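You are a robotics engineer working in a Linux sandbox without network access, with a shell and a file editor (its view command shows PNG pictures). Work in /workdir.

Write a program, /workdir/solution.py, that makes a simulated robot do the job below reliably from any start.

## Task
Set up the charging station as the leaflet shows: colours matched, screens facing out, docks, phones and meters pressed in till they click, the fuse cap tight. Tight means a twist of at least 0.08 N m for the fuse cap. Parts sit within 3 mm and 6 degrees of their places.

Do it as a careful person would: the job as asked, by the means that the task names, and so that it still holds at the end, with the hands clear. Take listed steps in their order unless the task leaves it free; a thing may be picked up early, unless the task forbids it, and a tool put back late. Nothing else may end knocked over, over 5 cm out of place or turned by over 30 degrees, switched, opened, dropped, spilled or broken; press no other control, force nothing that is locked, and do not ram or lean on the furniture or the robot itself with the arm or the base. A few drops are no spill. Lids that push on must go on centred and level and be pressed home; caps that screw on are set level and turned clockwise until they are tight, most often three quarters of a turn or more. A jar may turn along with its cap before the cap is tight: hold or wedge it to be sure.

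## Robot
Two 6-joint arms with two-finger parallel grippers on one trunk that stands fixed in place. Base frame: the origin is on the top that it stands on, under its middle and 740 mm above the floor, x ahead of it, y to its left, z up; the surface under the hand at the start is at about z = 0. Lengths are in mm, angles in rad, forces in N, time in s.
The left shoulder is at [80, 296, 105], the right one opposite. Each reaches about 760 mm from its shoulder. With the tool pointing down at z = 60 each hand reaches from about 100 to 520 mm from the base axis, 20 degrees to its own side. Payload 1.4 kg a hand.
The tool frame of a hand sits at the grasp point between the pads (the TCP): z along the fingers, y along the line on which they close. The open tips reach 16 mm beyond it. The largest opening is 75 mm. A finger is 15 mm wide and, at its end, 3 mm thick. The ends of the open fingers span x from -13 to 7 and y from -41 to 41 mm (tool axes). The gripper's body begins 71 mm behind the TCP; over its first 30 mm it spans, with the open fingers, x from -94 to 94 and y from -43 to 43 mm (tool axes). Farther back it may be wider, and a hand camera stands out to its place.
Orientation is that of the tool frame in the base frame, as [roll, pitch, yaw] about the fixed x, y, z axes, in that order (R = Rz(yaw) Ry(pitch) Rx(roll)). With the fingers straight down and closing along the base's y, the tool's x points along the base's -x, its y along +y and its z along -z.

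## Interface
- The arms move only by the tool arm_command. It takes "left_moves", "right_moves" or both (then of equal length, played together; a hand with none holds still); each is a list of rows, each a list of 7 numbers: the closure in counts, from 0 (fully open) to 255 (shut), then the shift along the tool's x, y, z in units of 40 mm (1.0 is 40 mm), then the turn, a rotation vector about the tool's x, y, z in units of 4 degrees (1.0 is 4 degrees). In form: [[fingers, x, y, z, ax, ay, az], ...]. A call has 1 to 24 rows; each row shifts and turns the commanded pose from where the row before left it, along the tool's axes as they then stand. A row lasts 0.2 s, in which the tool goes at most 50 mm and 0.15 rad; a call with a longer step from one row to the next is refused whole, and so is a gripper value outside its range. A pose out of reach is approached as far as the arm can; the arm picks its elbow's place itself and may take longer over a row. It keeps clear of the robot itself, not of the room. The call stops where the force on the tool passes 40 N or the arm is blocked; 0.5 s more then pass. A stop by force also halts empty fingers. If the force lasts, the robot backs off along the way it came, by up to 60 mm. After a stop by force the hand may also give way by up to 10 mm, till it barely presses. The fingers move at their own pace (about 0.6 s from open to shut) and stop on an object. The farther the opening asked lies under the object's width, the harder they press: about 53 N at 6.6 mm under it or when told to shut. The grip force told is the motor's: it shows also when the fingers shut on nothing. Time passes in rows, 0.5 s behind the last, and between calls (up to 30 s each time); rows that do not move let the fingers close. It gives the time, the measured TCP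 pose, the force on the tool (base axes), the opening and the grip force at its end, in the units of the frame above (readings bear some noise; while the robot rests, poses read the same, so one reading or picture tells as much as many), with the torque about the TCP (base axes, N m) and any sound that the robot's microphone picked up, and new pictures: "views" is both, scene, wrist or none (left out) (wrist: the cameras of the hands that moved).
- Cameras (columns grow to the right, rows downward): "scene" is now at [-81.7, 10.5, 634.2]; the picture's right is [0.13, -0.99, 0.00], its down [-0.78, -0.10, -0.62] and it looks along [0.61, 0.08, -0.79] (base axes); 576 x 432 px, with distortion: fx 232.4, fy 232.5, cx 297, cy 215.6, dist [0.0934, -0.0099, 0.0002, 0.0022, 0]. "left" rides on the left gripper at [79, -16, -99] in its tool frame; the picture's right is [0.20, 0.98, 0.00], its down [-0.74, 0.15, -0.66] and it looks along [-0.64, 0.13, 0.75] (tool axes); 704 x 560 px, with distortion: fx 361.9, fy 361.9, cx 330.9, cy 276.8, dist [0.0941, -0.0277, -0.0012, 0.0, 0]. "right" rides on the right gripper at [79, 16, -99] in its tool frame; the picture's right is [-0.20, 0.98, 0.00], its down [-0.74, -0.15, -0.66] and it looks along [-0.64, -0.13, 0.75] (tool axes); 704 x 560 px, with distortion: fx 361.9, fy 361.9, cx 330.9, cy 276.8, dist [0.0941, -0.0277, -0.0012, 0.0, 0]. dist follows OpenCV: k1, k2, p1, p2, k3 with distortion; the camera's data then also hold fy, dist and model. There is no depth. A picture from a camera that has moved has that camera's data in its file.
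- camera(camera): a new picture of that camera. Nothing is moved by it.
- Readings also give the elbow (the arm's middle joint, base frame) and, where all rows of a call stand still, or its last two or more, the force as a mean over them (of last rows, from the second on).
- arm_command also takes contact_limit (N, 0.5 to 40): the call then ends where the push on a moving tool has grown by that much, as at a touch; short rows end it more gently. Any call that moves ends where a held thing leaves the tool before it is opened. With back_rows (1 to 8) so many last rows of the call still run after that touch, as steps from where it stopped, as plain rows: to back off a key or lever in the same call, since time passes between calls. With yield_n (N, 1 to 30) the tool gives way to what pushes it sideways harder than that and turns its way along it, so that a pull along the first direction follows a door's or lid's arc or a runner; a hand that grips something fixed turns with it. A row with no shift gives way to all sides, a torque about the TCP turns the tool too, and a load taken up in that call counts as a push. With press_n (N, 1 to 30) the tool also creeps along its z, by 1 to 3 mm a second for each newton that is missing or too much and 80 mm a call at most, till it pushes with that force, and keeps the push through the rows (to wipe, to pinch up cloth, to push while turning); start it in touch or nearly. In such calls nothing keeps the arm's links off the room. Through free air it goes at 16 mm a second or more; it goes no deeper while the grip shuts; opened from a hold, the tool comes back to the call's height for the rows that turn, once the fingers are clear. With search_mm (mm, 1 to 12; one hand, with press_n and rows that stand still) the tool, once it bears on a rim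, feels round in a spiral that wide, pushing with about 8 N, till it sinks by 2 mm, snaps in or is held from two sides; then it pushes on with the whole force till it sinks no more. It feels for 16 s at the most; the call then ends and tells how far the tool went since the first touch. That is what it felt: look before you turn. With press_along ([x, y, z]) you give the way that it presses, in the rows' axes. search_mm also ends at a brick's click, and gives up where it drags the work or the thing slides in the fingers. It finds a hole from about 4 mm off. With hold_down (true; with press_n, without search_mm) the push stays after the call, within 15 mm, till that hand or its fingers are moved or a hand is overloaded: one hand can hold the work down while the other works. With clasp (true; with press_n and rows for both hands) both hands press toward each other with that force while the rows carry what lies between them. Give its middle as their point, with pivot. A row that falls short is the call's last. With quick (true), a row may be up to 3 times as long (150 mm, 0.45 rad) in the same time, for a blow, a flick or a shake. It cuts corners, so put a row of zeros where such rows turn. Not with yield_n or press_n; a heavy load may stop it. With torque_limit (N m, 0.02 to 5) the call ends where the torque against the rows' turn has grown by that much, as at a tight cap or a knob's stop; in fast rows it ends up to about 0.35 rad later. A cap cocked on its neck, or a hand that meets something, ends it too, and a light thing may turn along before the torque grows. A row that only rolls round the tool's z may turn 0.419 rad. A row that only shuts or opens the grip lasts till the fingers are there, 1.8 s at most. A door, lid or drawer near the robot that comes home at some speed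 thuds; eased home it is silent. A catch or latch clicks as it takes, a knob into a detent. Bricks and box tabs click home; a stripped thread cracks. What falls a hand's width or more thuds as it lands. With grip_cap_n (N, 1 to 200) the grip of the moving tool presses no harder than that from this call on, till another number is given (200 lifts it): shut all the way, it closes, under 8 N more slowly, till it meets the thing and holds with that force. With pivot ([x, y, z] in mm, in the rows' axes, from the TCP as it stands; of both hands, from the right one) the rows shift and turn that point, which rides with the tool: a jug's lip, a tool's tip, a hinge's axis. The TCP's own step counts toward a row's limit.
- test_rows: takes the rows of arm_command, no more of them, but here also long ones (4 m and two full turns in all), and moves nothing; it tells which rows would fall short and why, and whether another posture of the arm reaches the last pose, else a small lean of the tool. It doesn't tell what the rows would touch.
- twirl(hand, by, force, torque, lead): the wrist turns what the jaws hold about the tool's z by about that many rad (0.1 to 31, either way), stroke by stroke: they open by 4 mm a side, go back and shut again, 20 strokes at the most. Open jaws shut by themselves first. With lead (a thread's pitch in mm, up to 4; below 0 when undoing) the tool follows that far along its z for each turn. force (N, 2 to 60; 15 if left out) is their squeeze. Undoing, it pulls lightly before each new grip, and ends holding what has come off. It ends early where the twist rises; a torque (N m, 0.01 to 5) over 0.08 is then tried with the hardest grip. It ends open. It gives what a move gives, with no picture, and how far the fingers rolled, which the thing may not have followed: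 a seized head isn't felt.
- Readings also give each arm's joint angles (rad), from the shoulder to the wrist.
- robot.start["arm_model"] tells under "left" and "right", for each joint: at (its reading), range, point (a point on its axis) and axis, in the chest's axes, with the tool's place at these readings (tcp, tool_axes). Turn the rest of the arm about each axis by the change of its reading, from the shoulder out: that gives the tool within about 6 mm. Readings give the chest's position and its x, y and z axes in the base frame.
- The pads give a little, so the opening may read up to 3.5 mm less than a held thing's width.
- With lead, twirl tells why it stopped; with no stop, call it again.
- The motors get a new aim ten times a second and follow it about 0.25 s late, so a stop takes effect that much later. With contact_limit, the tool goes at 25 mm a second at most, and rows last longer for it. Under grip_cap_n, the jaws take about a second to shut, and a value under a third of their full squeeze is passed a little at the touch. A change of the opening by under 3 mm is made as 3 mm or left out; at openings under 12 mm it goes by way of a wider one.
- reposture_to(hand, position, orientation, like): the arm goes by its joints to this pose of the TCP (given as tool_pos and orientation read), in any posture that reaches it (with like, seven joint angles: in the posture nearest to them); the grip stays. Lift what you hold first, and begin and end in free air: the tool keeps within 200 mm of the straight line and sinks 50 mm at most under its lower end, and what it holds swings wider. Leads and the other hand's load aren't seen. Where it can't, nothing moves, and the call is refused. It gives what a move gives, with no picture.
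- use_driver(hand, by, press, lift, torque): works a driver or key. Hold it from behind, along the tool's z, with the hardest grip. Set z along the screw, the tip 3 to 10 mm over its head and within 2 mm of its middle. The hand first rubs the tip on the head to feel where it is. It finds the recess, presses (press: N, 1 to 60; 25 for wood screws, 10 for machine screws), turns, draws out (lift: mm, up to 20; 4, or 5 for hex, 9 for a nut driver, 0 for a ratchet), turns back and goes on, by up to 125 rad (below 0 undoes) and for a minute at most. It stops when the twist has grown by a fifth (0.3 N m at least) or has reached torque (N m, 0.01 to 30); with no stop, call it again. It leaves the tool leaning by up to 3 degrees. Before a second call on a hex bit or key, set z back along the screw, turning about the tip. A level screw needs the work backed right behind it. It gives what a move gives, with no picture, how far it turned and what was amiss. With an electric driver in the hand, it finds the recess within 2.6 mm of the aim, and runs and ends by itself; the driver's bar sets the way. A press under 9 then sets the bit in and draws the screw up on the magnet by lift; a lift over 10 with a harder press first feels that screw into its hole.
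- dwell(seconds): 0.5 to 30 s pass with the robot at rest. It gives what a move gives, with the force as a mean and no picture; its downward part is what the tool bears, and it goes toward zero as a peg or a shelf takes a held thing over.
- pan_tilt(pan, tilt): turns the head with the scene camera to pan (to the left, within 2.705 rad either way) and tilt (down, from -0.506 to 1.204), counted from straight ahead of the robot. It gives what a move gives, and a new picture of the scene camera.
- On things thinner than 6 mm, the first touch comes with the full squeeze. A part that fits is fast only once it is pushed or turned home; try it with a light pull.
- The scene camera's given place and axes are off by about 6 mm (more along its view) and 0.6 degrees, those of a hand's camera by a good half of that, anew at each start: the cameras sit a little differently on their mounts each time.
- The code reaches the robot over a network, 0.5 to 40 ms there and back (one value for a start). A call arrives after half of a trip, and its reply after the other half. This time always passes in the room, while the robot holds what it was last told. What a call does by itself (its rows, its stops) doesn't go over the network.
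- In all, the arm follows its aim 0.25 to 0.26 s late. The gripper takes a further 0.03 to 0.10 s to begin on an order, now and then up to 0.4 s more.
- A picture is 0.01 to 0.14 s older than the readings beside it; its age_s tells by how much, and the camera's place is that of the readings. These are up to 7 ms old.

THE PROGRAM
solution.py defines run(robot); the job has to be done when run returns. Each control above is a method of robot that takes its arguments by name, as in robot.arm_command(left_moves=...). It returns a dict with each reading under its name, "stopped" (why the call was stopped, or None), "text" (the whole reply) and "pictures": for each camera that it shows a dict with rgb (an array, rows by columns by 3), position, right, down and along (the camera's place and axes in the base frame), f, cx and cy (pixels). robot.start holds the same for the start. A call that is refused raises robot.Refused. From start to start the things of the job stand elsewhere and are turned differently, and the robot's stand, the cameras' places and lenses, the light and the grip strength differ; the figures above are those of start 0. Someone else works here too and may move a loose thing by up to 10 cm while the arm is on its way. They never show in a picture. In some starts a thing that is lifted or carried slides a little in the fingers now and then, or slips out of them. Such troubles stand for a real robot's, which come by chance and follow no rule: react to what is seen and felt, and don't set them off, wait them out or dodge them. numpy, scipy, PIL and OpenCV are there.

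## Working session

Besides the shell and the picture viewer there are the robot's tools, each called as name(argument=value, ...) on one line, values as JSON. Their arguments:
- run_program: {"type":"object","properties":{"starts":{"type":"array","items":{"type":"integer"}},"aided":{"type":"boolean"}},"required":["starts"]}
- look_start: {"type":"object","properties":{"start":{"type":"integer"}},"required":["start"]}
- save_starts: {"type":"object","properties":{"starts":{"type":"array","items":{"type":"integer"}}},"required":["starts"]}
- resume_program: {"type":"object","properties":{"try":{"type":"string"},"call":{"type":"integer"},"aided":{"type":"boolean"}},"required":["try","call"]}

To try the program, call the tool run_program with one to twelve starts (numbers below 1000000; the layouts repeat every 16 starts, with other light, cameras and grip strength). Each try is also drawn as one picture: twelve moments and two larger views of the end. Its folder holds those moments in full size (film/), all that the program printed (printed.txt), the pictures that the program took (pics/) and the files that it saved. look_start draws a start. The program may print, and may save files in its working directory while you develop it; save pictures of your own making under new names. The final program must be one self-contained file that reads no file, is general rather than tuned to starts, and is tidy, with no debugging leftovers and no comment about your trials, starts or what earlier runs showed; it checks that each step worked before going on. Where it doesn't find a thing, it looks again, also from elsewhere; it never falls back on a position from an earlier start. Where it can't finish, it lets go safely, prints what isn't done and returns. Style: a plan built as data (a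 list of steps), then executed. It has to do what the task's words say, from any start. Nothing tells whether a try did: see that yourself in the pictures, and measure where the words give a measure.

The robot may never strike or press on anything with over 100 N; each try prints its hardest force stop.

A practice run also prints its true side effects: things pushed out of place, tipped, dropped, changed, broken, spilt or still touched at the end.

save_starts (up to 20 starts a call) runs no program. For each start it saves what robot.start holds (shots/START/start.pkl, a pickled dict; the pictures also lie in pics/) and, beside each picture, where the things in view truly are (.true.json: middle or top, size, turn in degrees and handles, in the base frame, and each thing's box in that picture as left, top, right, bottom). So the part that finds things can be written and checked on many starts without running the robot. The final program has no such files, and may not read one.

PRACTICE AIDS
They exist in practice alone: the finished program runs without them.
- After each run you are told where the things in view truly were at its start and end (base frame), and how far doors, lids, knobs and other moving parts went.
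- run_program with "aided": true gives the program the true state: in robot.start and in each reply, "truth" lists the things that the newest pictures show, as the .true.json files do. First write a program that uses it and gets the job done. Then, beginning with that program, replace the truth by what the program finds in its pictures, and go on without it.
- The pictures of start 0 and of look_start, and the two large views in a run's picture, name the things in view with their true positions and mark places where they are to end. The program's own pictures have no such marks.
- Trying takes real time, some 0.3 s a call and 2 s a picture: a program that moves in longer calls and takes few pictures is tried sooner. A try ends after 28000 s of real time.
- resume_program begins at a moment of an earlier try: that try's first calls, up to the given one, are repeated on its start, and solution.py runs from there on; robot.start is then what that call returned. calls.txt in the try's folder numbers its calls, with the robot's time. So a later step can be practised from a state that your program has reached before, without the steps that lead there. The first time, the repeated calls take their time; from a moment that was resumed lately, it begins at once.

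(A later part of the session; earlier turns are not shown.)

```bash
cd /workdir && cat src/70_worker.py src/75_job.py
```

```text
# ---------------------------------------------------------------- moving about and looking

PATROL = [(x, y, -25) for x, ys in ((-130, (300, 100, -100, -300)), (90, (-320, -100, 100, 320))) for y in ys]


class Worker(Bench):
    """Moves the arms about the bench and finds what is not where it was believed to be."""

    def travel(self, arm, goal, opening=None, look=False):
        """Takes a hand through free air to joint angles, with the other one out of the way."""
        other = self.other(arm)
        if travel(other.angles, other.parked) > 60:
            self.park(other)
        self.move(arm, goal, opening, look)

    def move(self, arm, goal, opening=None, look=False):
        room, load = self.room(arm, other_parked=False), (arm.held, arm.in_hand) if arm.held else None
        if room.clearance(arm.angles, arm.opening, load)[0] < FREE - 5:
            way = room.way_out(arm.tool, arm.opening, load, least=-30) or [shifted(arm.tool, 30 * Z)]
            if not arm.comes_free(way[-1], 0.25, 10):
                arm.settle()
                raise Trouble("the hand is caught")
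        arm.settle()
        path = room.path(arm.angles, goal, max(arm.opening, opening or 0), load)
        if path is None:
            raise Trouble("there is no free way for the hand")
        if arm.follow(path, 0.7 if load else 1.0, opening=opening, look=look):
            raise Trouble("the arm was stopped on its way")

    def park(self, arm):
        self.move(arm, arm.parked)

    def viewpoint(self, point, distance, arms, taken):
        """The best place (arm, joint angles, eye) from which a hand sees a point, away from those taken."""
        places, spots = [], point + 12 * np.r_[np.eye(3), -np.eye(3)[:2]]
        screens = [(solid, inv(thing.T)) for thing in self.things
                   if thing.T is not None and norm(apply(thing.T, thing.middle) - point) > 20
                   for solid in thing.shape.solids if thing.T[2, 3] + solid.points[:, 2].max() > point[2] + 5]
        ways = np.array(list(itertools.product((-50, -25, 0, 25, 50), range(0, 61, 12), range(-100, 101, 25),
                                               (1, 1.3, 1.7))))
        for arm in arms:
            reach = point - arm.chain.points[0]
            bearing = np.degrees(np.arctan2(reach[1], reach[0]))
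            T = np.array([pose(point, tool_axes(bearing + turn, tilt) @ rot(Z, np.radians(roll)))
                          @ pose(-far * distance * Z) for turn, tilt, roll, far in ways])
            (q, margin), eyes = arm.solve(T), (T @ arm.mount)[:, :3, 3]
            fine = (margin > 0.08) & np.all([norm(eyes - eye) > 80 for eye in taken], 0)
            if fine.any():
                fine[fine] = self.room(arm).clearance(q[fine], WIDEST) > 28
            slant = np.degrees(np.arccos(unit(eyes - point)[:, 2]))
            cost = 2 * ways[:, 3] + ((slant - 38) / 30) ** 2 + abs(ways[:, 2]) / 150 + abs(ways[:, 0]) / 100
            cost += norm(reach) / 150 + travel(arm.angles, q) / 1500
            hidden = np.zeros((len(spots), len(T)), bool)
            for (solid, back), (k, spot) in itertools.product(screens, enumerate(spots)):
                hidden[k] |= solid.hides(apply(back, spot), apply(back, eyes))
            places += zip((cost + 5 * hidden.mean(0))[fine], itertools.repeat(arm), q[fine], eyes[fine])
        return min(places, key=lambda place: place[0])[1:] if places else None

    def views_of(self, target, distance, count, arms=None):
        """Up to count views from different sides of a point, or of a thing where it is believed to be at the time."""
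        taken = []
        for _ in range(count):
            point = apply(target.T, target.middle) if isinstance(target, Thing) else target
            place = self.viewpoint(point, distance, arms or self.arms, taken)
            if place is None:
                return
            arm, angles, eye = place
            taken.append(eye)
            try:
                self.travel(arm, angles, WIDEST, look=True)
            except Trouble:
                continue
            self.mount_camera(arm)
            yield self.hand_view(arm)

    def head_views(self):
        """Views of the whole bench, with the arms out of the way in one manner after another."""
        for swing, pan, tilt in ((0, 0.12, 1.0), (-0.45, 0.3, 1.1), (0.5, -0.1, 0.9)):
            for arm in self.arms:
                goal = arm.parked + swing * np.eye(6)[0] * (1 if arm.side == "left" else -0.4)
                if travel(arm.angles, goal) > 60:
                    self.move(arm, goal) if self.station.T is not None else arm.follow(goal, look=True)
            yield self.head_view(pan, tilt)

    def survey_bench(self):
        """Lifts the hands out of the way and finds the station, the racks and the loose parts."""
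        for arm in self.arms:
            arm.follow(np.r_[arm.line(pose(arm.tool[:3, 3] + (-10, 0, 75), tool_axes(0, 25))), [arm.parked]], look=True)
            self.mount_camera(arm)
        for view in self.head_views():
            if self.station.T is None:
                if not self.spot_station(view):
                    continue
                behind = self.station.T @ pose((145, -15, -36))
                self.survey.put(self.leaflet, behind, spread((4, 45, 1), (0.3, 1, 1)), self.station)
                self.see(view, self.leaflet)
            self.see(view, self.station)
            for rack in self.racks.values():
                if rack.T is None:
                    self.spot_rack(view, rack)
            if self.racks["phone"].T is not None:
                self.sort_phones(view)
            for part in (*self.docks.values(), self.cap):
                for spot in self.blobs(view, part)[:1] if part.T is None else []:
                    self.suspect(part, spot)
            if all(thing.T is not None for thing in self.things):
                break
        if self.station.T is None:
            raise Trouble("the station was not found")

    def calibrate(self, arm):
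        """Lets a hand look at the station until its errors are known."""
        good = 0
        for view in self.views_of(apply(self.station.T, (0, 40 if arm.side == "left" else -70, 0)), 170, 5, [arm]):
            good += view.shows_station or self.spot_station(view)
            self.glance(view)
            if good == 2:
                return
        raise Trouble(f"the {arm.side} hand did not find the station")

    def glance(self, view):
        """Learns from the racks and loose parts that happen to show."""
        for thing in self.things[2:]:
            on_bench = thing.T is not None and not (thing.seat and thing.seat.base)
            if on_bench and thing not in self.unsure and view.shows(thing):
                self.see(view, thing)

    def in_doubt(self, part):
        return part.T is None or part in self.unsure or self.survey.sway(part, self.station) > 3.5

    def make_sure(self, parts):
        """Looks at those of the parts whose places are in doubt, and at such loose things as may be in the way."""
        for part in filter(self.in_doubt, parts):
            self.find(part)
        for other in (*self.docks.values(), self.cap):
            if other.T is not None and other not in self.missing and self.in_doubt(other):
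                if any(norm((other.T - part.T)[:3, 3]) < 70 for part in parts):
                    any(self.recognise(view, other) for view in self.views_of(other, 95, 2))

    def find(self, part):
        """Looks at a part from near by, and searches for it if it is not there."""
        for _ in itertools.chain([part] * (part.T is not None), self.search(part)):
            if any(self.recognise(view, part) for view in self.views_of(part, 95, 3)):
                return
        raise Missing(part)

    def recognise(self, view, part):
        """Whether a view shows a part, where it is believed to be or not far from there."""
        base = part.seat.base
        if base and base.kind == "rack":
            found = (self.see_in_rack(view, part) or self.see_askew(view, part)
                     or self.spot_rack(view, base) and self.see_in_rack(view, part))
        elif part not in self.unsure and self.see(view, part):
            found = True
        elif base:
            found = self.see_askew(view, part)
        else:
            away = lambda spot: norm((spot - part.T[:3, 3])[:2])
            near = sorted([spot for spot in self.blobs(view, part) if away(spot) < 140][:2], key=away)
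            found = any(self.identify(view, part, spot) for spot in near)
            if near and not found:
                self.suspect(part, near[0])
        if found:
            self.unsure.discard(part)
        return found

    def see_askew(self, view, part):
        """Looks for a part that may lean in its seat. A meter can lean a long way."""
        saved = self.survey.save()
        for lean in (3, 16) if part.kind == "meter" else (3,):
            self.survey.put(part, part.T, spread(3, (lean, 1.5 + lean / 2, 3)), part.seat.base)
            if self.see(view, part):
                return True
            self.survey.restore(saved)
        return False

    def see_in_rack(self, view, part):
        rack = part.seat.base
        if self.see(view, rack) and rack in self.unsure and self.sort_phones(view):
            self.unsure.discard(rack)
        for other in self.parts_in(rack):
            if other is not part:
                self.see(view, other)
        return self.see(view, part)

    def search(self, part):
        """Looks over the bench with the head, then with the hands. Yields whenever the part has a new likely place."""
        base, tried = part.seat.base if part.seat else None, []
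        if base is None and part.kind not in LOOSE or base and base.kind != "rack":
            return
        patrol = (view for spot in PATROL for view in self.views_of(apply(self.station.T, spot), 150, 1))
        for view in itertools.chain(self.head_views(), patrol):
            if not view.arm:
                self.see(view, self.station)
            if base:
                if (self.spot_rack(view, base) or not view.arm) and part.T is not None:
                    yield part
                continue
            for spot in self.blobs(view, part)[:2]:
                if all(norm(spot - other) > 30 for other in tried):
                    tried.append(spot)
                    self.suspect(part, spot)
                    yield part


# ---------------------------------------------------------------- handling the parts

AIM = {"meter": -1.1, "rest": -0.4}  # where the foot slips in best, from the middle of the mouth
NUDGES = [(0, 0), (0, 0), (-1.5, 0), (1.5, 0), (0, 1.2), (0, -1.2), (-3, 0), (3, 0)]
CAP_OPENING, CAP_SQUEEZE, CAP_TWIST = 40, 30, 0.15


def pushes(down):
    return np.outer(down, (0, 0, -1, 0))


def wiggle(down, aside, twist):
    """Pushes that bear down while they circle sideways and twist to and fro."""
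    a = np.arange(10) * np.pi / 4
    circle = np.c_[aside * np.cos(a), aside * np.sin(a), -down + 0 * a, twist * np.sin(1.5 * a)]
    return np.r_[pushes([down / 2, down]), circle, pushes([down / 2])]


class Handler(Worker):
    """Picks parts up and sets them into seats."""

    def turns(self, part, seat):
        """The seat in each of the ways that the part may be turned in it."""
        turns = range(0, 360, 15) if part.kind in ROUND else (0, 180) if part.kind == "rest" else (0,)
        return [seat.turned(np.radians(turn)) for turn in turns]

    def on_bench(self, part, R, yaws):
        """Seats on the freest spots of the bench, for a part that is turned by R and then by each of the yaws."""
        grid = np.mgrid[-260:-50:25, -400:410:30, 0:1].reshape(3, -1).T + (*self.station.T[:2, 3], BENCH_TOP)
        grid = grid[(grid[:, 0] > 130) & (abs(grid[:, 1]) < 480)]
        T = np.array([pose(spot) for spot in grid])
        space = self.room(self.arms[0]).distance(T, np.array([[0, 0, 40, 0.0]]), [part], 200, floor=False)
        space -= 12 * (abs(grid[:, 0] - self.station.T[0, 3] - MAT_EDGE) < 22)
        for spot in part.trail + [part.T[:3, 3]] if part.T is not None else []:
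            space -= 30 * (norm(grid - spot) < 20)
        spots = grid[space >= min(48, np.sort(space)[-16])]
        spots = spots[::len(spots) // 60 + 1]
        return [Seat(None, resting(part, R, spot, yaw)) for spot in spots for yaw in np.radians(yaws)]

    def free_seats(self, part):
        """The empty slots and holes that hold a part of this kind upright."""
        holes = [self.seats[part.kind, bay].loosely() for bay in BAYS if part.kind in ("rest", "meter")]
        return [seat for seat in self.slots.get(part.kind, []) + holes if not self.occupant(seat)]

    def stages(self, part, hops):
        """Seats where a part can be set down for a change of grip."""
        if part.kind in self.slots:
            return [turned for seat in self.free_seats(part) for turned in self.turns(part, seat)]
        yaws = (-40, 0, 40, 90, -90, 135, -135, 180)
        return self.on_bench(part, face_of(part.T), yaws if hops > 2 or has_fallen(part) else yaws[:3])

    def refuges(self, arm, face):
        """Seats for the held part as it is held, those within easy reach first: its kind's own, then the bare bench."""
        part = arm.held
        own = self.stages(part, 1) if part.kind in self.slots else []
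        for seats in (own, self.on_bench(part, face, range(0, 360, 45))):
            margins = [arm.solve(self.holding(arm, seat, 0))[1][0] for seat in seats]
            yield from [seats[k] for k in np.argsort(margins)[::-1][:8] if margins[k] > 0.03]

    def tasks(self, part, seat):
        """Sets of grips, each with the seats that it is to bring the part into. A fallen part is first tipped up."""
        if not has_fallen(part):
            return [([grip for arm in self.arms for grip in grips_for(part, arm)], self.turns(part, seat))]
        face = face_of(part.T)
        return [([grip for arm in self.arms for grip in tumbling_grips(part, arm, face[2], ahead)],
                 self.on_bench(part, face @ rot(np.cross(ahead, face[2]), np.radians(TUMBLE)), range(0, 360, 30)))
                for ahead in ((X, -X, Y, -Y) if face[2, 2] < -0.5 else (Z,))]

    def route(self, parts, seat, fewest=1):
        """Which of the parts is best brought into the seat, and by which legs (grip, seat)."""
        rooms, best = {arm: self.room(arm) for arm in self.arms}, (np.inf, [], None)
        routers = [Router(part, *task, rooms, self.setbacks) for part in parts for task in self.tasks(part, seat)]
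        for hops in range(fewest, 4):
            for router in routers if best[0] > REGRIP * hops else []:
                stages = self.stages(router.part, hops) if hops > 1 else ()
                best = min(best, (*router.route(stages, hops), router.part), key=lambda way: way[0])
        for part in parts if not best[1] and parts[0].kind == "dock" else []:
            face = face_of(part.T)
            grips = [grip for arm in self.arms for grip in narrow_grips(part, arm, face[2])]
            router = Router(part, grips, self.on_bench(part, face, range(0, 360, 60)), rooms, self.setbacks)
            best = (*router.route((), 1), part)
        if not best[1]:
            raise Trouble(f"no grip was found for the {parts[0].name}")
        return best[2], best[1]

    def way_to(self, part, grip):
        """The opening that keeps the fingers farthest from both a part and its neighbours, and the shift that leads away."""
        room, T = self.room(grip.arm).with_thing(part, part.T), part.T @ grip.T

        def spare(opening):
            fingers = np.concatenate(hand_balls(grip.arm.side, round(opening))[:2])
            return min(room.distance(T[None], fingers, [part], floor=False)[0], (opening - grip.width) / 2) + opening / 20

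        for opening in sorted({min(grip.opening + more, WIDEST) for more in (0, 3, 6, 9)}, key=spare, reverse=True):
            way = room.way_out(T, opening, least=-1)
            if way:
                return opening, (way[-1] - T)[:3, 3]
        raise Trouble(f"the way to the {part.name} is blocked")

    def hover(self, part, grip):
        """Takes the open hand to just above a part, by way of a look at it. Gives the opening."""
        arm, planned, (opening, away) = grip.arm, part.T, self.way_to(part, grip)
        self.travel(arm, arm.solve(shifted(planned @ grip.T, away))[0][0], opening, look=True)
        view = self.hand_view(arm)
        if not self.recognise(view, part) and view.hidden(apply(part.T, part.corners), self.others(part)).mean() < 0.7:
            self.find(part)
            raise Trouble(f"the {part.name} was not where it had been")
        if norm(gap(planned, part.T) * np.repeat([1, 60], 3)) > 14:
            raise Trouble(f"the {part.name} has moved")
        T = part.T @ grip.T
        if arm.solve([T, shifted(T, (part.seat.depth + 10) * Z)])[1].min() < 0.02:
            raise Trouble(f"the {part.name} is out of reach with this grip")
        overlap = apply(part.T, part.corners)[:, 2].max() - apply(T, FINGERTIP)[2]
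        arm.follow(arm.line(shifted(T, away * min((overlap + 4) / max(away[2], 1), 1))), 0.3)
        return opening

    def close_on(self, part, grip):
        """Lowers the open hand over a part and shuts it. A hand that is held up on the way goes no farther."""
        arm, opening = grip.arm, self.hover(part, grip)

        def within(mm):
            return norm(apply(part.T @ grip.T, PINCH) - apply(arm.tool, PINCH)) < mm

        arm.follow(arm.line(shifted(part.T @ grip.T, 5 * Z)), 0.13, look=True)
        if within(14):
            self.see(self.hand_view(arm), part)
            arm.reach(part.T @ grip.T)
        there = within(5)
        arm.set_fingers(0) if there else arm.settle()
        if not there or abs(arm.opening + 1 - grip.width) > 3:
            arm.set_fingers(opening)
            self.unsure.add(part)
            raise Trouble(f"the fingers missed the {part.name}")

    def pick(self, part, grip):
        arm, seat = grip.arm, part.seat
        self.close_on(part, grip)
        in_hand = inv(arm.tool) @ part.T
        part.trail.append(part.T[:3, 3])
        arm.held, arm.width, part.T, part.seat = part, arm.opening, None, None
        arm.in_hand = squared(in_hand, apply(grip.T, PINCH), part.kind in ROUND)
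        arm.hold_doubt, arm.clicked = None, False
        rise = seat.depth + 10
        clear = part.trail[-1][2] + rise
        for _ in range(3):
            arm.follow(arm.line(shifted(arm.tool, rise * Z)), 0.15, look=True)
            self.hand_view(arm)
            rise = clear - apply(arm.tool, arm.foot)[2]
            if rise < 6:
                break

    def holding(self, arm, seat, height):
        """The tool's pose that holds the part at a height above its place in a seat."""
        return shifted(seat.T, height * Z) @ inv(arm.in_hand)

    def look_at(self, arm, seat):
        """How the held part lies from its place in a seat."""
        view = self.hand_view(arm)
        if seat.base and seat.base is not self.station:
            self.track(view, seat.base)
        return gap(seat.T, arm.tool @ arm.in_hand)

    def place(self, arm, seat):
        part, seated = arm.held, self.holding(arm, seat, 0)
        way = self.room(arm).way_out(seated, arm.opening, (part, arm.in_hand), seat.depth + 10, least=-1)
        if way is None:
            raise Trouble(f"the way to the seat of the {part.name} is blocked")
        self.travel(arm, arm.solve(way[-1])[0][0], look=True)
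        self.look_at(arm, seat)
        if seat.base:
            self.enter(arm, seat)
            if part is not self.cap:
                self.push_home(arm, seat)
        else:
            arm.reach(self.holding(arm, seat, 6))
            arm.lower(seat.T[:3, 3], 4)
        self.release(arm, seat.loosely() if seat.clicks and not arm.clicked else seat)

    def line_up(self, arm, seat):
        """Brings the held part to just above its seat."""
        arm.settle()
        arm.follow(arm.line(self.holding(arm, seat, seat.depth + 15)), 0.2)
        for _ in range(3):
            arm.follow(arm.line(self.holding(arm, seat, seat.depth + 7)), 0.1, look=True)
            miss = self.look_at(arm, seat)
            if arm.solve(self.holding(arm, seat, 0))[1][0] < 0:
                raise Trouble(f"the {arm.held.name} cannot reach its seat as it is held")
            if norm(miss[:2]) < 4 and norm(miss[3:]) < 0.03 and miss[2] > seat.depth + 2:
                return

    def enter(self, arm, seat):
        """Brings the part's foot into its seat. It is in once it is seen there, or holds against a light pull."""
        for nudge in NUDGES:
            self.line_up(arm, seat)
            rim = apply(seat.T, (nudge[0] + AIM.get(arm.held.kind, 0), nudge[1], seat.mouth))
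            arm.steer(rim)
            arm.lower(rim, 5, look=True)
            if arm.held is self.cap:
                self.start_thread(arm, seat)
            elif self.feel_in(arm, seat):
                return
            sunk = gap(seat.T, arm.tool @ arm.in_hand)[2] < seat.mouth + 2
            arm.settle()
            if not arm.comes_free(shifted(arm.tool, 12 * Z), 0.15, 6) and sunk:
                return
        raise Trouble(f"the {arm.held.name} did not go into its seat")

    def feel_in(self, arm, seat):
        """Wiggles a part that rests on the rim of its seat, and says whether its foot has gone in."""
        share = 0.45 if seat.base.kind == "rack" else 1
        for feel in (wiggle(4, 3 * share, 0.12 * share), wiggle(8, 2.5 * share, 0.3 * share), None):
            miss = self.look_at(arm, seat)
            if arm.clicked or norm(miss[:2]) < 4.5 and -4 < miss[2] < max(seat.mouth - 2.8, 1.8):
                return True
            if feel is None or norm(miss[:2]) > 3.5 or miss[2] > seat.mouth - 0.8 and feel[1, 2] < -4:
                return False
            arm.press(arm.angles, feel, look=True)

    def start_thread(self, arm, seat):
        """Wiggles the cap down on to its neck and gives it the first bit of a turn."""
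        arm.press(arm.angles, wiggle(4, 3, 0.12))
        turn = seat.T @ pose(-3 * Z, rot(Z, np.radians(-15))) @ inv(seat.T)
        arm.follow(arm.line(turn @ arm.tool), 0.3)

    def push_home(self, arm, seat):
        """Pushes the part down as far as it goes: harder and harder until it clicks, if it is to click."""
        arm.follow(arm.line(self.holding(arm, seat, 0)), 0.1)
        home = arm.solve(self.holding(arm, seat, 0))[0][0]
        if seat.drop:
            return
        for force in range(6, 39, 4) if seat.clicks else (4, 8, 12) if seat.home else (3, 5):
            arm.press(home, pushes([force - 2, force]))
            miss = gap(seat.T, arm.tool @ arm.in_hand)
            astray = norm(miss[:2]) > 5 + force / 3 or miss[2] < -5 - force / 2
            if arm.clicked or astray or not seat.clicks and miss[2] < 0.5:
                break
        arm.press(home, pushes(np.linspace(force, 2, 2 + force // 5)[1:]), look=True)
        if seat.clicks and not arm.clicked:
            arm.settle()
        miss = self.look_at(arm, seat)
        if not arm.clicked and (norm(miss[:2]) > 5 or abs(miss[2]) > max(seat.mouth, 6)):
            raise Trouble(f"the {arm.held.name} gave way beside its seat")

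    def release(self, arm, seat):
        """Lets go of the part, draws the hand back and sees whether the part stands as it should."""
        arm.settle()
        part, arm.held = arm.held, None
        opening = min(arm.opening + 12, WIDEST)
        arm.set_fingers(opening)
        self.seat(part, seat)
        way = self.room(arm).way_out(arm.tool, opening, least=-30) or [shifted(arm.tool, 30 * Z)]
        arm.follow(arm.line(way[-1]), 0.17, look=True)
        if face_of(seat.T)[2] @ seat.T[2, :3] < 0.97:
            self.unsure.add(part)
            self.recognise(self.hand_view(arm), part)
        elif not self.see(self.hand_view(arm), part) and part.kind != "cap":
            any(self.recognise(view, part) for view in self.views_of(part, 95, 2))
        if seat.home and not self.sits(part):
            part.seat = seat.loosely()

    def sits(self, part):
        """Whether a part lies well within what is allowed round its seat."""
        miss = gap(shifted(part.seat.T, -part.seat.drop * Z), part.T)
        return part.kind in ROUND or norm(miss[:3]) < 2.2 and norm(miss[3:]) < 0.08

    def set_down(self, arm, goal, origin):
        """Sets the held part into its goal; failing that, back where it was or wherever else there is room."""
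        for seat in itertools.chain([goal, origin], self.refuges(arm, face_of(origin.T))):
            try:
                return self.place(arm, seat)
            except Trouble as trouble:
                if arm.held is None or arm.has_lost():
                    raise
                self.setbacks[arm].append(self.holding(arm, seat, 0))
                print(f"{trouble}; trying another way")
        raise Trouble(f"there is no place for the {arm.held.name}")

    def advance(self, parts, seat, fewest=1):
        """Carries one of the parts a leg of its way into a seat, and tells which. If it slides, it is put back."""
        self.make_sure(parts)
        part, legs = self.route(parts, seat, fewest)
        (grip, goal), origin = legs[0], part.seat
        self.setbacks[grip.arm].append(part.T @ grip.T)
        self.pick(part, grip)
        self.setbacks[grip.arm].pop()
        slid = norm(apply(inv(grip.arm.in_hand), PINCH) - apply(grip.T, PINCH)) > 12
        self.set_down(grip.arm, origin if slid else goal, origin)
        return part

    def install(self, parts, seat):
        """Brings one of the parts into its home, by way of other places if need be."""
        under = self.fuse if self.cap in parts else seat.base
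        if under is not self.station and not at_home(under):
            raise Trouble(f"the {under.name} is not in its place")
        name, parts = parts[0].name, [part for part in parts if not at_home(part) and part not in self.missing]
        for _ in range(8 * bool(parts)):
            parts = [self.advance(parts, seat)]
            if at_home(parts[0]):
                return
        raise Trouble(f"no {name} got into its seat")


def squared(in_hand, point, round_part):
    """A part's pose in the hand once the shut fingers have centred it and turned it flat against them."""
    R = in_hand[:3, :3]
    across = unit(Y - R[:, 2] * R[1, 2]) if round_part else max([*R.T, *-R.T], key=lambda axis: axis[1])
    R = Rotation.from_rotvec(np.cross(across, Y)).as_matrix() @ R
    return pose(apply(in_hand, point) * (1, 0, 1) - R @ point, R)
```

```bash
cd /workdir && cat src/80_plan.py src/65_bench.py
```

```text
# ---------------------------------------------------------------- the job

Step = collections.namedtuple("Step", "what action arguments needed", defaults=[True])


class Job(Handler):
    """The steps of the job."""

    def around_cap(self, tilt, headings, sink=0.0):
        """Tool poses that pinch the cap on its neck."""
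        centre = apply(self.seats["cap"].T, HANDLING["cap"][0][0]) - sink * Z
        return np.array([pose(centre, tool_axes(heading, tilt)) @ pose(-PINCH) for heading in headings])

    def sweep(self):
        """The arm, tilt and headings of the best clockwise stroke round the cap."""
        headings, strokes = np.arange(150, -151, -10), []
        for arm, tilt in itertools.product(self.arms, (8, 16, 24, 32)):
            q, margin = arm.solve(self.around_cap(tilt, headings))
            fine = (margin > 0.08) & (self.room(arm).clearance(q, CAP_OPENING, without=[self.cap, self.fuse]) > 1)
            for first, count in itertools.product(range(len(headings)), range(3, 16)):
                part = slice(first, first + count)
                if first + count <= len(headings) and fine[part].all() and abs(np.diff(q[part], axis=0)).max() < 0.45:
                    cost = tilt / 15 + abs(headings[part].mean()) / 40 + 3 * np.exp(-margin[part].min() / 0.12)
                    strokes.append((cost - 4 * np.log(count), arm, tilt, headings[part]))
        if not strokes:
            raise Trouble("no hand can turn the cap")
        return min(strokes, key=lambda stroke: stroke[0])[1:]

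    def stroke(self, arm, tilt, headings, pace):
        """Turns the cap from the first of the headings on. Gives how many degrees it went, and whether it held."""
        arm.settle()
        arm.reach(self.around_cap(tilt, headings[:1])[0], 3)
        arm.set_fingers(0, grip_cap_n=CAP_SQUEEZE)
        start, gripped = arm.tool, abs(arm.opening + 1 - HANDLING["cap"][2]) < 3
        held = gripped and arm.follow(arm.solve(self.around_cap(tilt, headings, 3.5))[0], pace, torque_limit=CAP_TWIST)
        turned = np.degrees(-yaw_of(arm.tool @ inv(start)))
        arm.set_fingers(CAP_OPENING, grip_cap_n=200)
        if not gripped:
            raise Trouble("the fingers missed the fuse cap")
        back = [heading for heading in headings if heading > headings[0] - turned][::-1] or headings[:1]
        arm.follow(arm.solve(self.around_cap(tilt, back, -4))[0], look=True)
        self.hand_view(arm)
        return turned, bool(held)

    def tighten(self):
        """Turns the cap clockwise, stroke by stroke, until it holds against two strokes running."""
        if not at_home(self.cap):
            raise Trouble("the fuse cap is not on the holder")
        arm, tilt, headings = self.sweep()
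        start = self.around_cap(tilt, headings[:1], -4)[0]
        way = self.room(arm).way_out(start, CAP_OPENING, least=-1) or [shifted(start, 40 * Z)]
        self.travel(arm, arm.solve(way[-1])[0][0], CAP_OPENING, look=True)
        self.hand_view(arm)
        arm.follow(arm.line(start), 0.3, look=True)
        self.hand_view(arm)
        total, held = 0.0, False
        while total < 6 * 360:
            before, (turned, held) = held, self.stroke(arm, tilt, headings, 0.25 if held else 0.8)
            total += max(turned, 20)
            if before and held and turned < 20:
                return
        raise Trouble("the fuse cap did not get tight")

    def fetch(self, bay):
        """Brings a dock forward if it lies behind the station, where the back rests would bar the way to it."""
        dock = self.docks[bay]
        if dock.T is not None and dock not in self.missing:
            x, y, _ = apply(inv(self.station.T), dock.T[:3, 3])
            if x > 60 and -230 < y < 200:
                self.advance([dock], self.seats["dock", bay], fewest=2)

    def recover(self):
        """Opens a hand that has lost its part. One that has no place for its part first lowers it till it touches."""
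        for arm in self.arms:
            if arm.held:
                part, place, slipped, arm.held = arm.held, arm.tool @ arm.in_hand, arm.has_lost(), None
                if not slipped:
                    height = apply(place, part.corners)[:, 2].min()
                    arm.follow(arm.line(shifted(arm.tool, -height * Z)), 0.1, contact_limit=15)
                arm.set_fingers(min(arm.width + 12, WIDEST))
                self.lost(part, place)

    def lost(self, part, place):
        """Notes where a part that has left the hand is likely to be: in a seat right below, or else on the bench."""
        below = [seat for seat in self.free_seats(part) if norm((seat.T - place)[:2, 3]) < 30]
        if below:
            self.seat(part, min(self.turns(part, below[0]), key=lambda seat: norm(gap(seat.T, place)[3:])))
            self.unsure.add(part)
        elif part.kind in LOOSE:
            self.suspect(part, np.r_[place[:2, 3], BENCH_TOP])

    def plan(self):
        """The stages in the leaflet's order, each a list of steps that may be taken in any order."""
        def far_first(kind):
            rack = self.racks[kind].T
            return sorted(BAYS, key=lambda bay: 0 if rack is None else -norm((self.seats[kind, bay].T - rack)[:3, 3]))

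        def fill(what, parts, bay):
            return Step(what, self.install, (parts, self.seats[parts[0].kind, bay]))

        front_first = sorted(BAYS, key=lambda bay: self.phones[bay].seat.offset[0, 3])
        return [
            [Step(f"aiming the {arm.side} hand", self.calibrate, (arm,), needed=False) for arm in self.arms],
            [Step("the fuse", self.install, ([self.fuse], self.seats["fuse"]))],
            [Step("the fuse cap", self.install, ([self.cap], self.seats["cap"]))],
            [Step("tightening the fuse cap", self.tighten, ())],
            [Step(f"fetching the {bay} dock", self.fetch, (bay,), needed=False) for bay in BAYS],
            [fill(f"the {bay} bay's back rest", self.rests, bay) for bay in far_first("rest")],
            [fill(f"the {bay} dock", [self.docks[bay]], bay) for bay in BAYS],
            [fill(f"the {bay} phone", [self.phones[bay]], bay) for bay in front_first],
            [fill(f"the {bay} bay's meter", self.meters, bay) for bay in far_first("meter")],
            [Step(f"clearing the {arm.side} hand", self.park, (arm,)) for arm in self.arms],
        ]

    def attempt(self, step):
        """Takes a step, and takes it again where something went wrong. Says whether it was done."""
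        for _ in range(3):
            try:
                step.action(*step.arguments)
                return True
            except (Trouble, self.robot.Refused) as trouble:
                print(f"{step.what}: {trouble}")
                self.recover()
                if isinstance(trouble, Missing):
                    self.missing.add(trouble.part)
        return False

    def work_through(self, steps):
        """Takes the steps of a stage; those that fail get more turns after the others. Gives those that stay undone."""
        for _ in range(2):
            self.missing.clear()
            steps = [step for step in steps if not self.attempt(step) and step.needed]
        return steps


def run(robot):
    job = Job(robot)
    if not job.attempt(Step("surveying the bench", job.survey_bench, ())):
        print("not done: everything")
        return
    undone = [step.what for stage in job.plan() for step in job.work_through(stage)]
    print("not done: " + ", ".join(undone) if undone else "done")


# ---------------------------------------------------------------- keeping track of the bench

SLOT_PLAY = {"phone": spread((0.8, 0.8, 0.3), (0.7, 2, 1)), "rest": spread((0.8, 0.8, 0.3), (0.7, 2.5, 1)),
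             "meter": spread((1.2, 1.2, 0.5), (5, 5, 4)), "fuse": spread((0.6, 0.6, 0.3), (3, 3, 0.1))}
SNUG = spread((0.25, 0.25, 0.6), (0.4, 0.8, 0.5))
GRIP_PLAY, GRIP_CREEP = spread((1.2, 0.7, 1.2), (1.2, 2, 1.5)), spread((0.3, 0.15, 0.3), (0.2, 0.5, 0.25))
GRIP_SINK, GRIP_SLIDE = spread((2, 0.7, 4), (1.2, 2, 1.5)), spread((4, 1, 4), (2, 8, 3))
SLIDES = (0, 8, 16, 24, 32)
# How many edge points a fit needs, and which share of them has to be found.
ENOUGH = {"station": [(45, 0.8)], "rack": [(18, 0.8)], "leaflet": [(60, 0.5)], "rest": [(20, 0.65), (70, 0.55)]}


def level_doubt(mm, yaw, lean=0.7):
    """The doubt of something that stands about level on the bench."""
    return spread((mm, mm, 0.7 + lean / 2), (lean, lean, yaw))


class Bench:
    """The things of the job and their seats, found and followed in pictures."""

    def __init__(self, robot):
        self.robot, self.arms = robot, [Arm(robot, side) for side in ("left", "right")]
        self.station, self.leaflet = Thing("station", "station", STATION), Thing("leaflet", "leaflet", LEAFLET)
        self.racks = {kind: Thing(kind + " rack", "rack", rack_shape(kind)) for kind in RACKS}
        self.fuse, self.cap = Thing("fuse", "fuse", FUSE), Thing("fuse cap", "cap", CAP)
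        self.rests = [Thing("back rest", "rest", REST) for _ in BAYS]
        self.meters = [Thing("meter", "meter", METER) for _ in BAYS]
        self.docks = {bay: Thing(bay + " dock", "dock", dock_shape(bay)) for bay in BAYS}
        self.phones = {bay: Thing(bay + " phone", "phone", phone_shape(bay)) for bay in BAYS}
        stock = {"phone": self.phones.values(), "rest": self.rests, "meter": [*self.meters, self.fuse]}
        self.things = [self.station, self.leaflet, *self.racks.values(), self.cap, *self.docks.values(),
                       *itertools.chain(*stock.values())]
        self.slots = {}
        for kind, parts in stock.items():
            (_, _, top), feet = RACKS[kind]
            for part, foot in zip(parts, feet):
                part.seat = Seat(self.racks[kind], pose(foot), top - foot[2], SLOT_PLAY[part.kind])
                self.slots.setdefault(part.kind, []).append(part.seat)
        self.seats = {
            "fuse": Seat(self.station, pose((*HOLDER, -4)), 13.5, spread(0.3, (1.5, 1.5, 0.1)), home=True, drop=8.4),
            "cap": Seat(self.station, pose((*HOLDER, 6.5)), 13.5, spread((0.3, 0.3, 2), (1, 1, 0.1)),
                        home=True, mouth=3.5)}
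        for bay, y in BAYS.items():
            for kind, depth in (("rest", 20), ("dock", 8.5), ("meter", 10)):
                self.seats[kind, bay] = Seat(self.station, pose((HOLES[kind][0], y, -depth)), depth, SNUG,
                                             home=True, clicks=kind != "rest")
            self.seats["phone", bay] = Seat(self.docks[bay], pose((10, 0, 20.1)), 6.4, SNUG, home=True, clicks=True)
        self.survey, self.unsure, self.missing = Survey(self.arms, self.things), {self.racks["phone"]}, set()
        self.setbacks = {arm: [] for arm in self.arms}

    def other(self, arm):
        return self.arms[arm is self.arms[0]]

    def room(self, arm, other_parked=True):
        other = self.other(arm)
        other_hand = other.chain.forward(other.parked if other_parked else other.angles)[0][0]
        return Room(arm, other_hand, self.things, self.survey)

    def parts_in(self, base):
        return [part for part in self.things if part.seat and part.seat.base is base]

    def occupant(self, seat):
        return next((part for part in self.things if seat.same(part.seat)), None)

    def put(self, thing, T, cov):
        """Notes that a thing lies on the bench at T, with all that is in it. cov goes by the bench's axes."""
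        A = carry_over(pose(R=T[:3, :3]))
        self.survey.put(thing, T, A @ cov @ A.T)
        for part in self.parts_in(thing):
            self.seat(part, part.seat)
        if thing.kind in HANDLING:
            sunk = STATION_TOP - apply(T, thing.corners)[:, 2].min()
            thing.seat = Seat(None, T, sunk if 0 < sunk < 15 else 0.0)

    def suspect(self, part, spot):
        """Notes that a loose part lies near a spot, in a way that is not known."""
        self.put(part, flat_pose(*spot), level_doubt(8, 0.1, 1.5))
        self.unsure.add(part)

    def seat(self, part, seat):
        part.seat = seat
        self.survey.put(part, shifted(seat.T, -seat.drop * Z), seat.play, seat.base)

    def others(self, thing):
        return [(other.shape, other.T, min(1.5 + self.survey.sway(other, thing) / 2, 6)) for other in self.things
                if other is not thing and other.T is not None]

    def see(self, view, thing):
        """Looks for a thing where it is believed to be, and learns from it if it is there."""
        if thing.T is None:
            return False
        doubt = self.survey.doubt(view, thing)
        fit = Fit(view, thing.shape, thing.T, 2 * doubt + 4 * thing.roughness, self.others(thing))
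        if np.trace(doubt[:3, :3]) > 30 and fit.support > 0.5:
            fit = Fit(view, thing.shape, fit.T, 0.2 * doubt + 4 * thing.roughness, self.others(thing))
        return self.accept(view, thing, fit)

    def track(self, view, base):
        """Looks at a dock or a rack, or else at what stands in it. A rack is light and may have been dragged along."""
        for things in ([base], self.parts_in(base)):
            if sum(self.see(view, thing) for thing in things):
                return
            if base.kind == "rack":
                saved = self.survey.save()
                self.put(base, base.T, level_doubt(5, 2))
                if sum(self.see(view, thing) for thing in things):
                    return
                self.survey.restore(saved)

    def accept(self, view, thing, fit):
        good = any(fit.count >= count and fit.support >= support
                   for count, support in ENOUGH.get(thing.kind, [(20, 0.65)]))
        if good:
            self.survey.learn(view, thing, fit)
        return good

    def head_view(self, pan=0.12, tilt=1.0):
        return self.survey.view(self.robot.pan_tilt(pan=pan, tilt=tilt)["pictures"]["scene"])

    def hand_view(self, arm):
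        """A view from the hand (its last move may have taken one), set right by the station or what stands in it."""
        if arm.side not in (arm.reply.get("pictures") or {}):
            arm.reply = {**arm.reply, "pictures": self.robot.camera(camera=arm.side)["pictures"]}
        view = self.survey.view(arm.reply["pictures"][arm.side], arm)
        if arm.held:
            self.see_held(view)
        view.shows_station = self.see(view, self.station)
        for part in self.things if not view.shows_station else ():
            if at_home(part) and part.kind in ("phone", "rest", "meter"):
                self.see(view, part)
        return view

    def see_held(self, view):
        """Measures how the part sits in the hand. What was known of that is kept, unless the part has plainly slid."""
        arm, shape = view.arm, view.arm.held.shape
        tool, back = view.T @ inv(arm.mount), carry_over(inv(pose(PINCH)) @ arm.in_hand)
        snug, sunk, loose, creep = (back @ play @ back.T for play in (GRIP_PLAY, GRIP_SINK, GRIP_SLIDE, GRIP_CREEP))
        arm.hold_doubt = snug if arm.hold_doubt is None else arm.hold_doubt + creep
        held, view.blinds = view.blinds[1:], view.blinds[:1]
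        others = [(thing.shape, thing.T, 1.0) for thing in self.things if thing.T is not None]
        fit = first = Fit(view, shape, tool @ arm.in_hand, snug, others)
        in_full_view = first.count > 0.6 * Edges(view, shape, first.T, (), 2.5).count
        down = unit(tool[:3, 1] * tool[2, 1] - Z)
        for slide in SLIDES if first.support < 0.8 else ():
            rival = Fit(view, shape, shifted(first.guess, slide * down), loose if in_full_view else sunk, others)
            if rival.support > max(first.support + 0.08, fit.support) and rival.found > 1.1 * first.found + 3:
                fit = rival
            if fit.support > 0.66:
                break
        if fit.count < 15 or fit.support < (0.64 if fit.count < 200 else 0.55):
            view.blinds += held
            return
        if norm(gap(first.guess, fit.guess)) > 1:
            arm.in_hand, arm.hold_doubt = inv(tool) @ fit.guess, loose
        soften = np.linalg.inv(np.eye(6) + fit.info @ arm.held.roughness)
        pull = soften @ (fit.info + fit.prior) @ gap(fit.guess, fit.T)
        steady, slid = (np.linalg.inv(soften @ fit.info + prior)
                        for prior in (np.linalg.inv(arm.hold_doubt), fit.prior))
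        arm.hold_doubt = slid if pull @ (slid - steady) @ pull > 14 else steady
        arm.in_hand = arm.in_hand @ step(arm.hold_doubt @ pull)
        self.survey.locate(view)

    def mount_camera(self, arm):
        """Finds where the camera sits on the hand, from the fingers in its picture."""
        view = View(arm.reply["pictures"][arm.side], arm.gains)
        view.T, view.blinds = arm.nominal_mount, [(PALM, np.eye(4), 0)]
        A = carry_over(inv(view.T))
        fit = Fit(view, finger_shape(round(arm.opening)), np.eye(4), A @ spread((2, 2, 4), 0.3) @ A.T)
        if fit.support > arm.mount_support:
            arm.mount, arm.mount_support = inv(fit.T) @ arm.nominal_mount, fit.support

    def spot_station(self, view):
        """Finds the station in a view that may be far off, first by its coloured labels."""
        known = self.station.T is not None
        matches = (shake_sketch(view, station_sketch(), self.station.T, self.survey.doubt(view, self.station)) if known
                   else spot_sketch(view, station_sketch(), STATION_TOP, (-8, 0, 8)))
        for T in matches[:3]:
            if not known:
                self.survey.put(self.station, T, spread((40, 40, 0.3), (0.1, 0.1, 5)))
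            doubt = self.survey.doubt(view, self.station) + known * spread(4, 2)
            for shape, share in ((LABELS, 0.4), (STATION, 0.15), (STATION, 0.05), (STATION, 0.02)):
                fit = Fit(view, shape, T, doubt * share, self.others(self.station))
                T = fit.T
            if self.accept(view, self.station, fit):
                return True
        if not known:
            self.station.T = None
        return False

    def spot_rack(self, view, rack):
        """Finds a rack afresh. A match from the head that its edges do not confirm is kept for a closer look."""
        kind, saved = rack.name.split()[0], self.survey.save()
        feet = [part.seat.offset[:3, 3] for part in self.parts_in(rack) if part.kind == kind]
        around = None if rack.T is None else rack.T[:3, 3]
        matches = spot_sketch(view, rack_sketch(kind, feet), MAT, range(-40, 41, 10), around)
        for T in matches:
            self.put(rack, T, level_doubt(12, 4))
            if self.see(view, rack):
                return True
        self.survey.restore(saved)
        if matches and not view.arm:
            self.put(rack, matches[0], level_doubt(12, 4))
        return False

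    def blobs(self, view, part):
        """Spots on the bench, then on the station, where a view shows what may be the part, the likeliest first."""
        known = [(apply(thing.T, solid.points), 9) for thing in self.things[2:]
                 if thing.T is not None and thing is not part and thing.kind not in ("dock", "rest")
                 for solid in thing.shape.solids]
        known.append((apply(self.leaflet.T, [(x, y, z) for x, z in ((14, 23), (160, 258)) for y in (-213, 213)]), 0))
        station = [(apply(self.station.T, solid.points), 4) for solid in STATION.solids]
        look, size = ("dark", 23) if part.kind == "cap" else (part.name.split()[0], 38)
        spots = [spot - 13 * Z for spot in spot_blobs(view, look, size, BENCH_TOP + 13, known + station)
                 if -600 < spot[1] - self.station.T[1, 3] < 500]
        if part.kind == "dock":
            known.append((apply(self.station.T, label(look).points), 3))
            spots += [spot - 13 * Z for spot in spot_blobs(view, look, size, STATION_TOP + 13, known)
                      if depth_in(apply(inv(self.station.T), spot), *self.station.blocks[0]) < 25]
        return spots

    def identify(self, view, part, spot):
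        """Fits a loose part to a blob: lying flat on any of its faces or in a hole or, failing that, propped up."""
        self.suspect(part, spot)
        if part.kind == "cap":
            fit = Fit(view, part.shape, part.T, self.survey.doubt(view, part), self.others(part))
            return fit.support > 0.75 and fit.seen > 0.4 and self.accept(view, part, fit)
        for lean in (3, 16):
            fit = self.best_way(view, part, spot, self.survey.doubt(view, part) + level_doubt(0, 14, lean))
            if fit:
                face = face_of(fit.T)
                ground = np.r_[apply(fit.T, part.middle)[:2], spot[2]]
                level = resting(part, face, ground, yaw_of(fit.T[:3, :3] @ face.T))
                flat = lean < 5 and abs(level - fit.T)[2, 3] < 4
                self.put(part, level if flat else fit.T, level_doubt(7, 5, lean))
                return self.accept(view, part, fit)
        return False

    def best_way(self, view, part, spot, doubt):
        """The fit of the way that a part lies at a spot, if one way is best: clearly, or in view after view."""
        others, bay = self.others(part), part.name.split()[0]
        alike = [(Shape([label(bay)]), self.station.T, 1.5), (self.phones[bay].shape, self.phones[bay].T, 1.5)]
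        patch = Patch(view, spot, 42, bay, others, [thing for thing in alike if thing[1] is not None])

        def rated(T, share):
            A = carry_over(inv(part.T) @ T)
            fit = Fit(view, part.shape, T, share * A @ doubt @ A.T, others)
            return patch.misfit(part.shape, fit.T) + 0.2 * (1 - fit.support), fit

        ways = [rated(resting(part, face, spot, yaw), 1) for face in FACES for yaw in np.radians(range(0, 360, 30))]
        holes = [self.seats["dock", other].loosely().T for other in BAYS]
        ways += [rated(T, 0.02) for T in holes if norm(T[:3, 3] - spot) < 35]
        ways.sort(key=lambda way: way[0])
        ways = sorted(ways + [rated(fit.T, 0.3) for _, fit in ways[:10]], key=lambda way: way[0])
        misfit, best = ways[0]
        if misfit > 0.22 or best.support < 0.72 or best.seen < 0.15:
            return None
        rival = min(other for other, fit in ways if norm(gap(best.T, fit.T)[3:]) > 0.5)
        backing = sum(norm(gap(best.T, T) / np.repeat([10, 0.3], 3)) < 1 for T in part.hunches)
        part.hunches.append(best.T)
        return best if misfit < rival - 0.035 or backing >= 3 else None

    def sort_phones(self, view):
        """Tells by their colours which phone stands in which slot of the rack. Says whether the view left no doubt."""
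        bays = [bay for bay, phone in self.phones.items() if phone in self.parts_in(self.racks["phone"])]
        seats, each = [self.phones[bay].seat for bay in bays], range(len(bays))
        rim = [(x, y, z) for x, z in ((0, 124), (-5, 122)) for y in range(-20, 21, 4)]
        pixels = [view.project(apply(seat.T, rim))[None] for seat in seats]
        shares = np.array([[view.sample(uv, colour_maps(view)[bay]).mean() for uv in pixels] for bay in bays])
        scores = shares + 0.04 * np.eye(len(bays))
        order = max(itertools.permutations(each), key=lambda slots: scores[each, slots].sum())
        for bay, slot in zip(bays, order):
            self.seat(self.phones[bay], seats[slot])
        return shares[each, order].min() > 0.25
```

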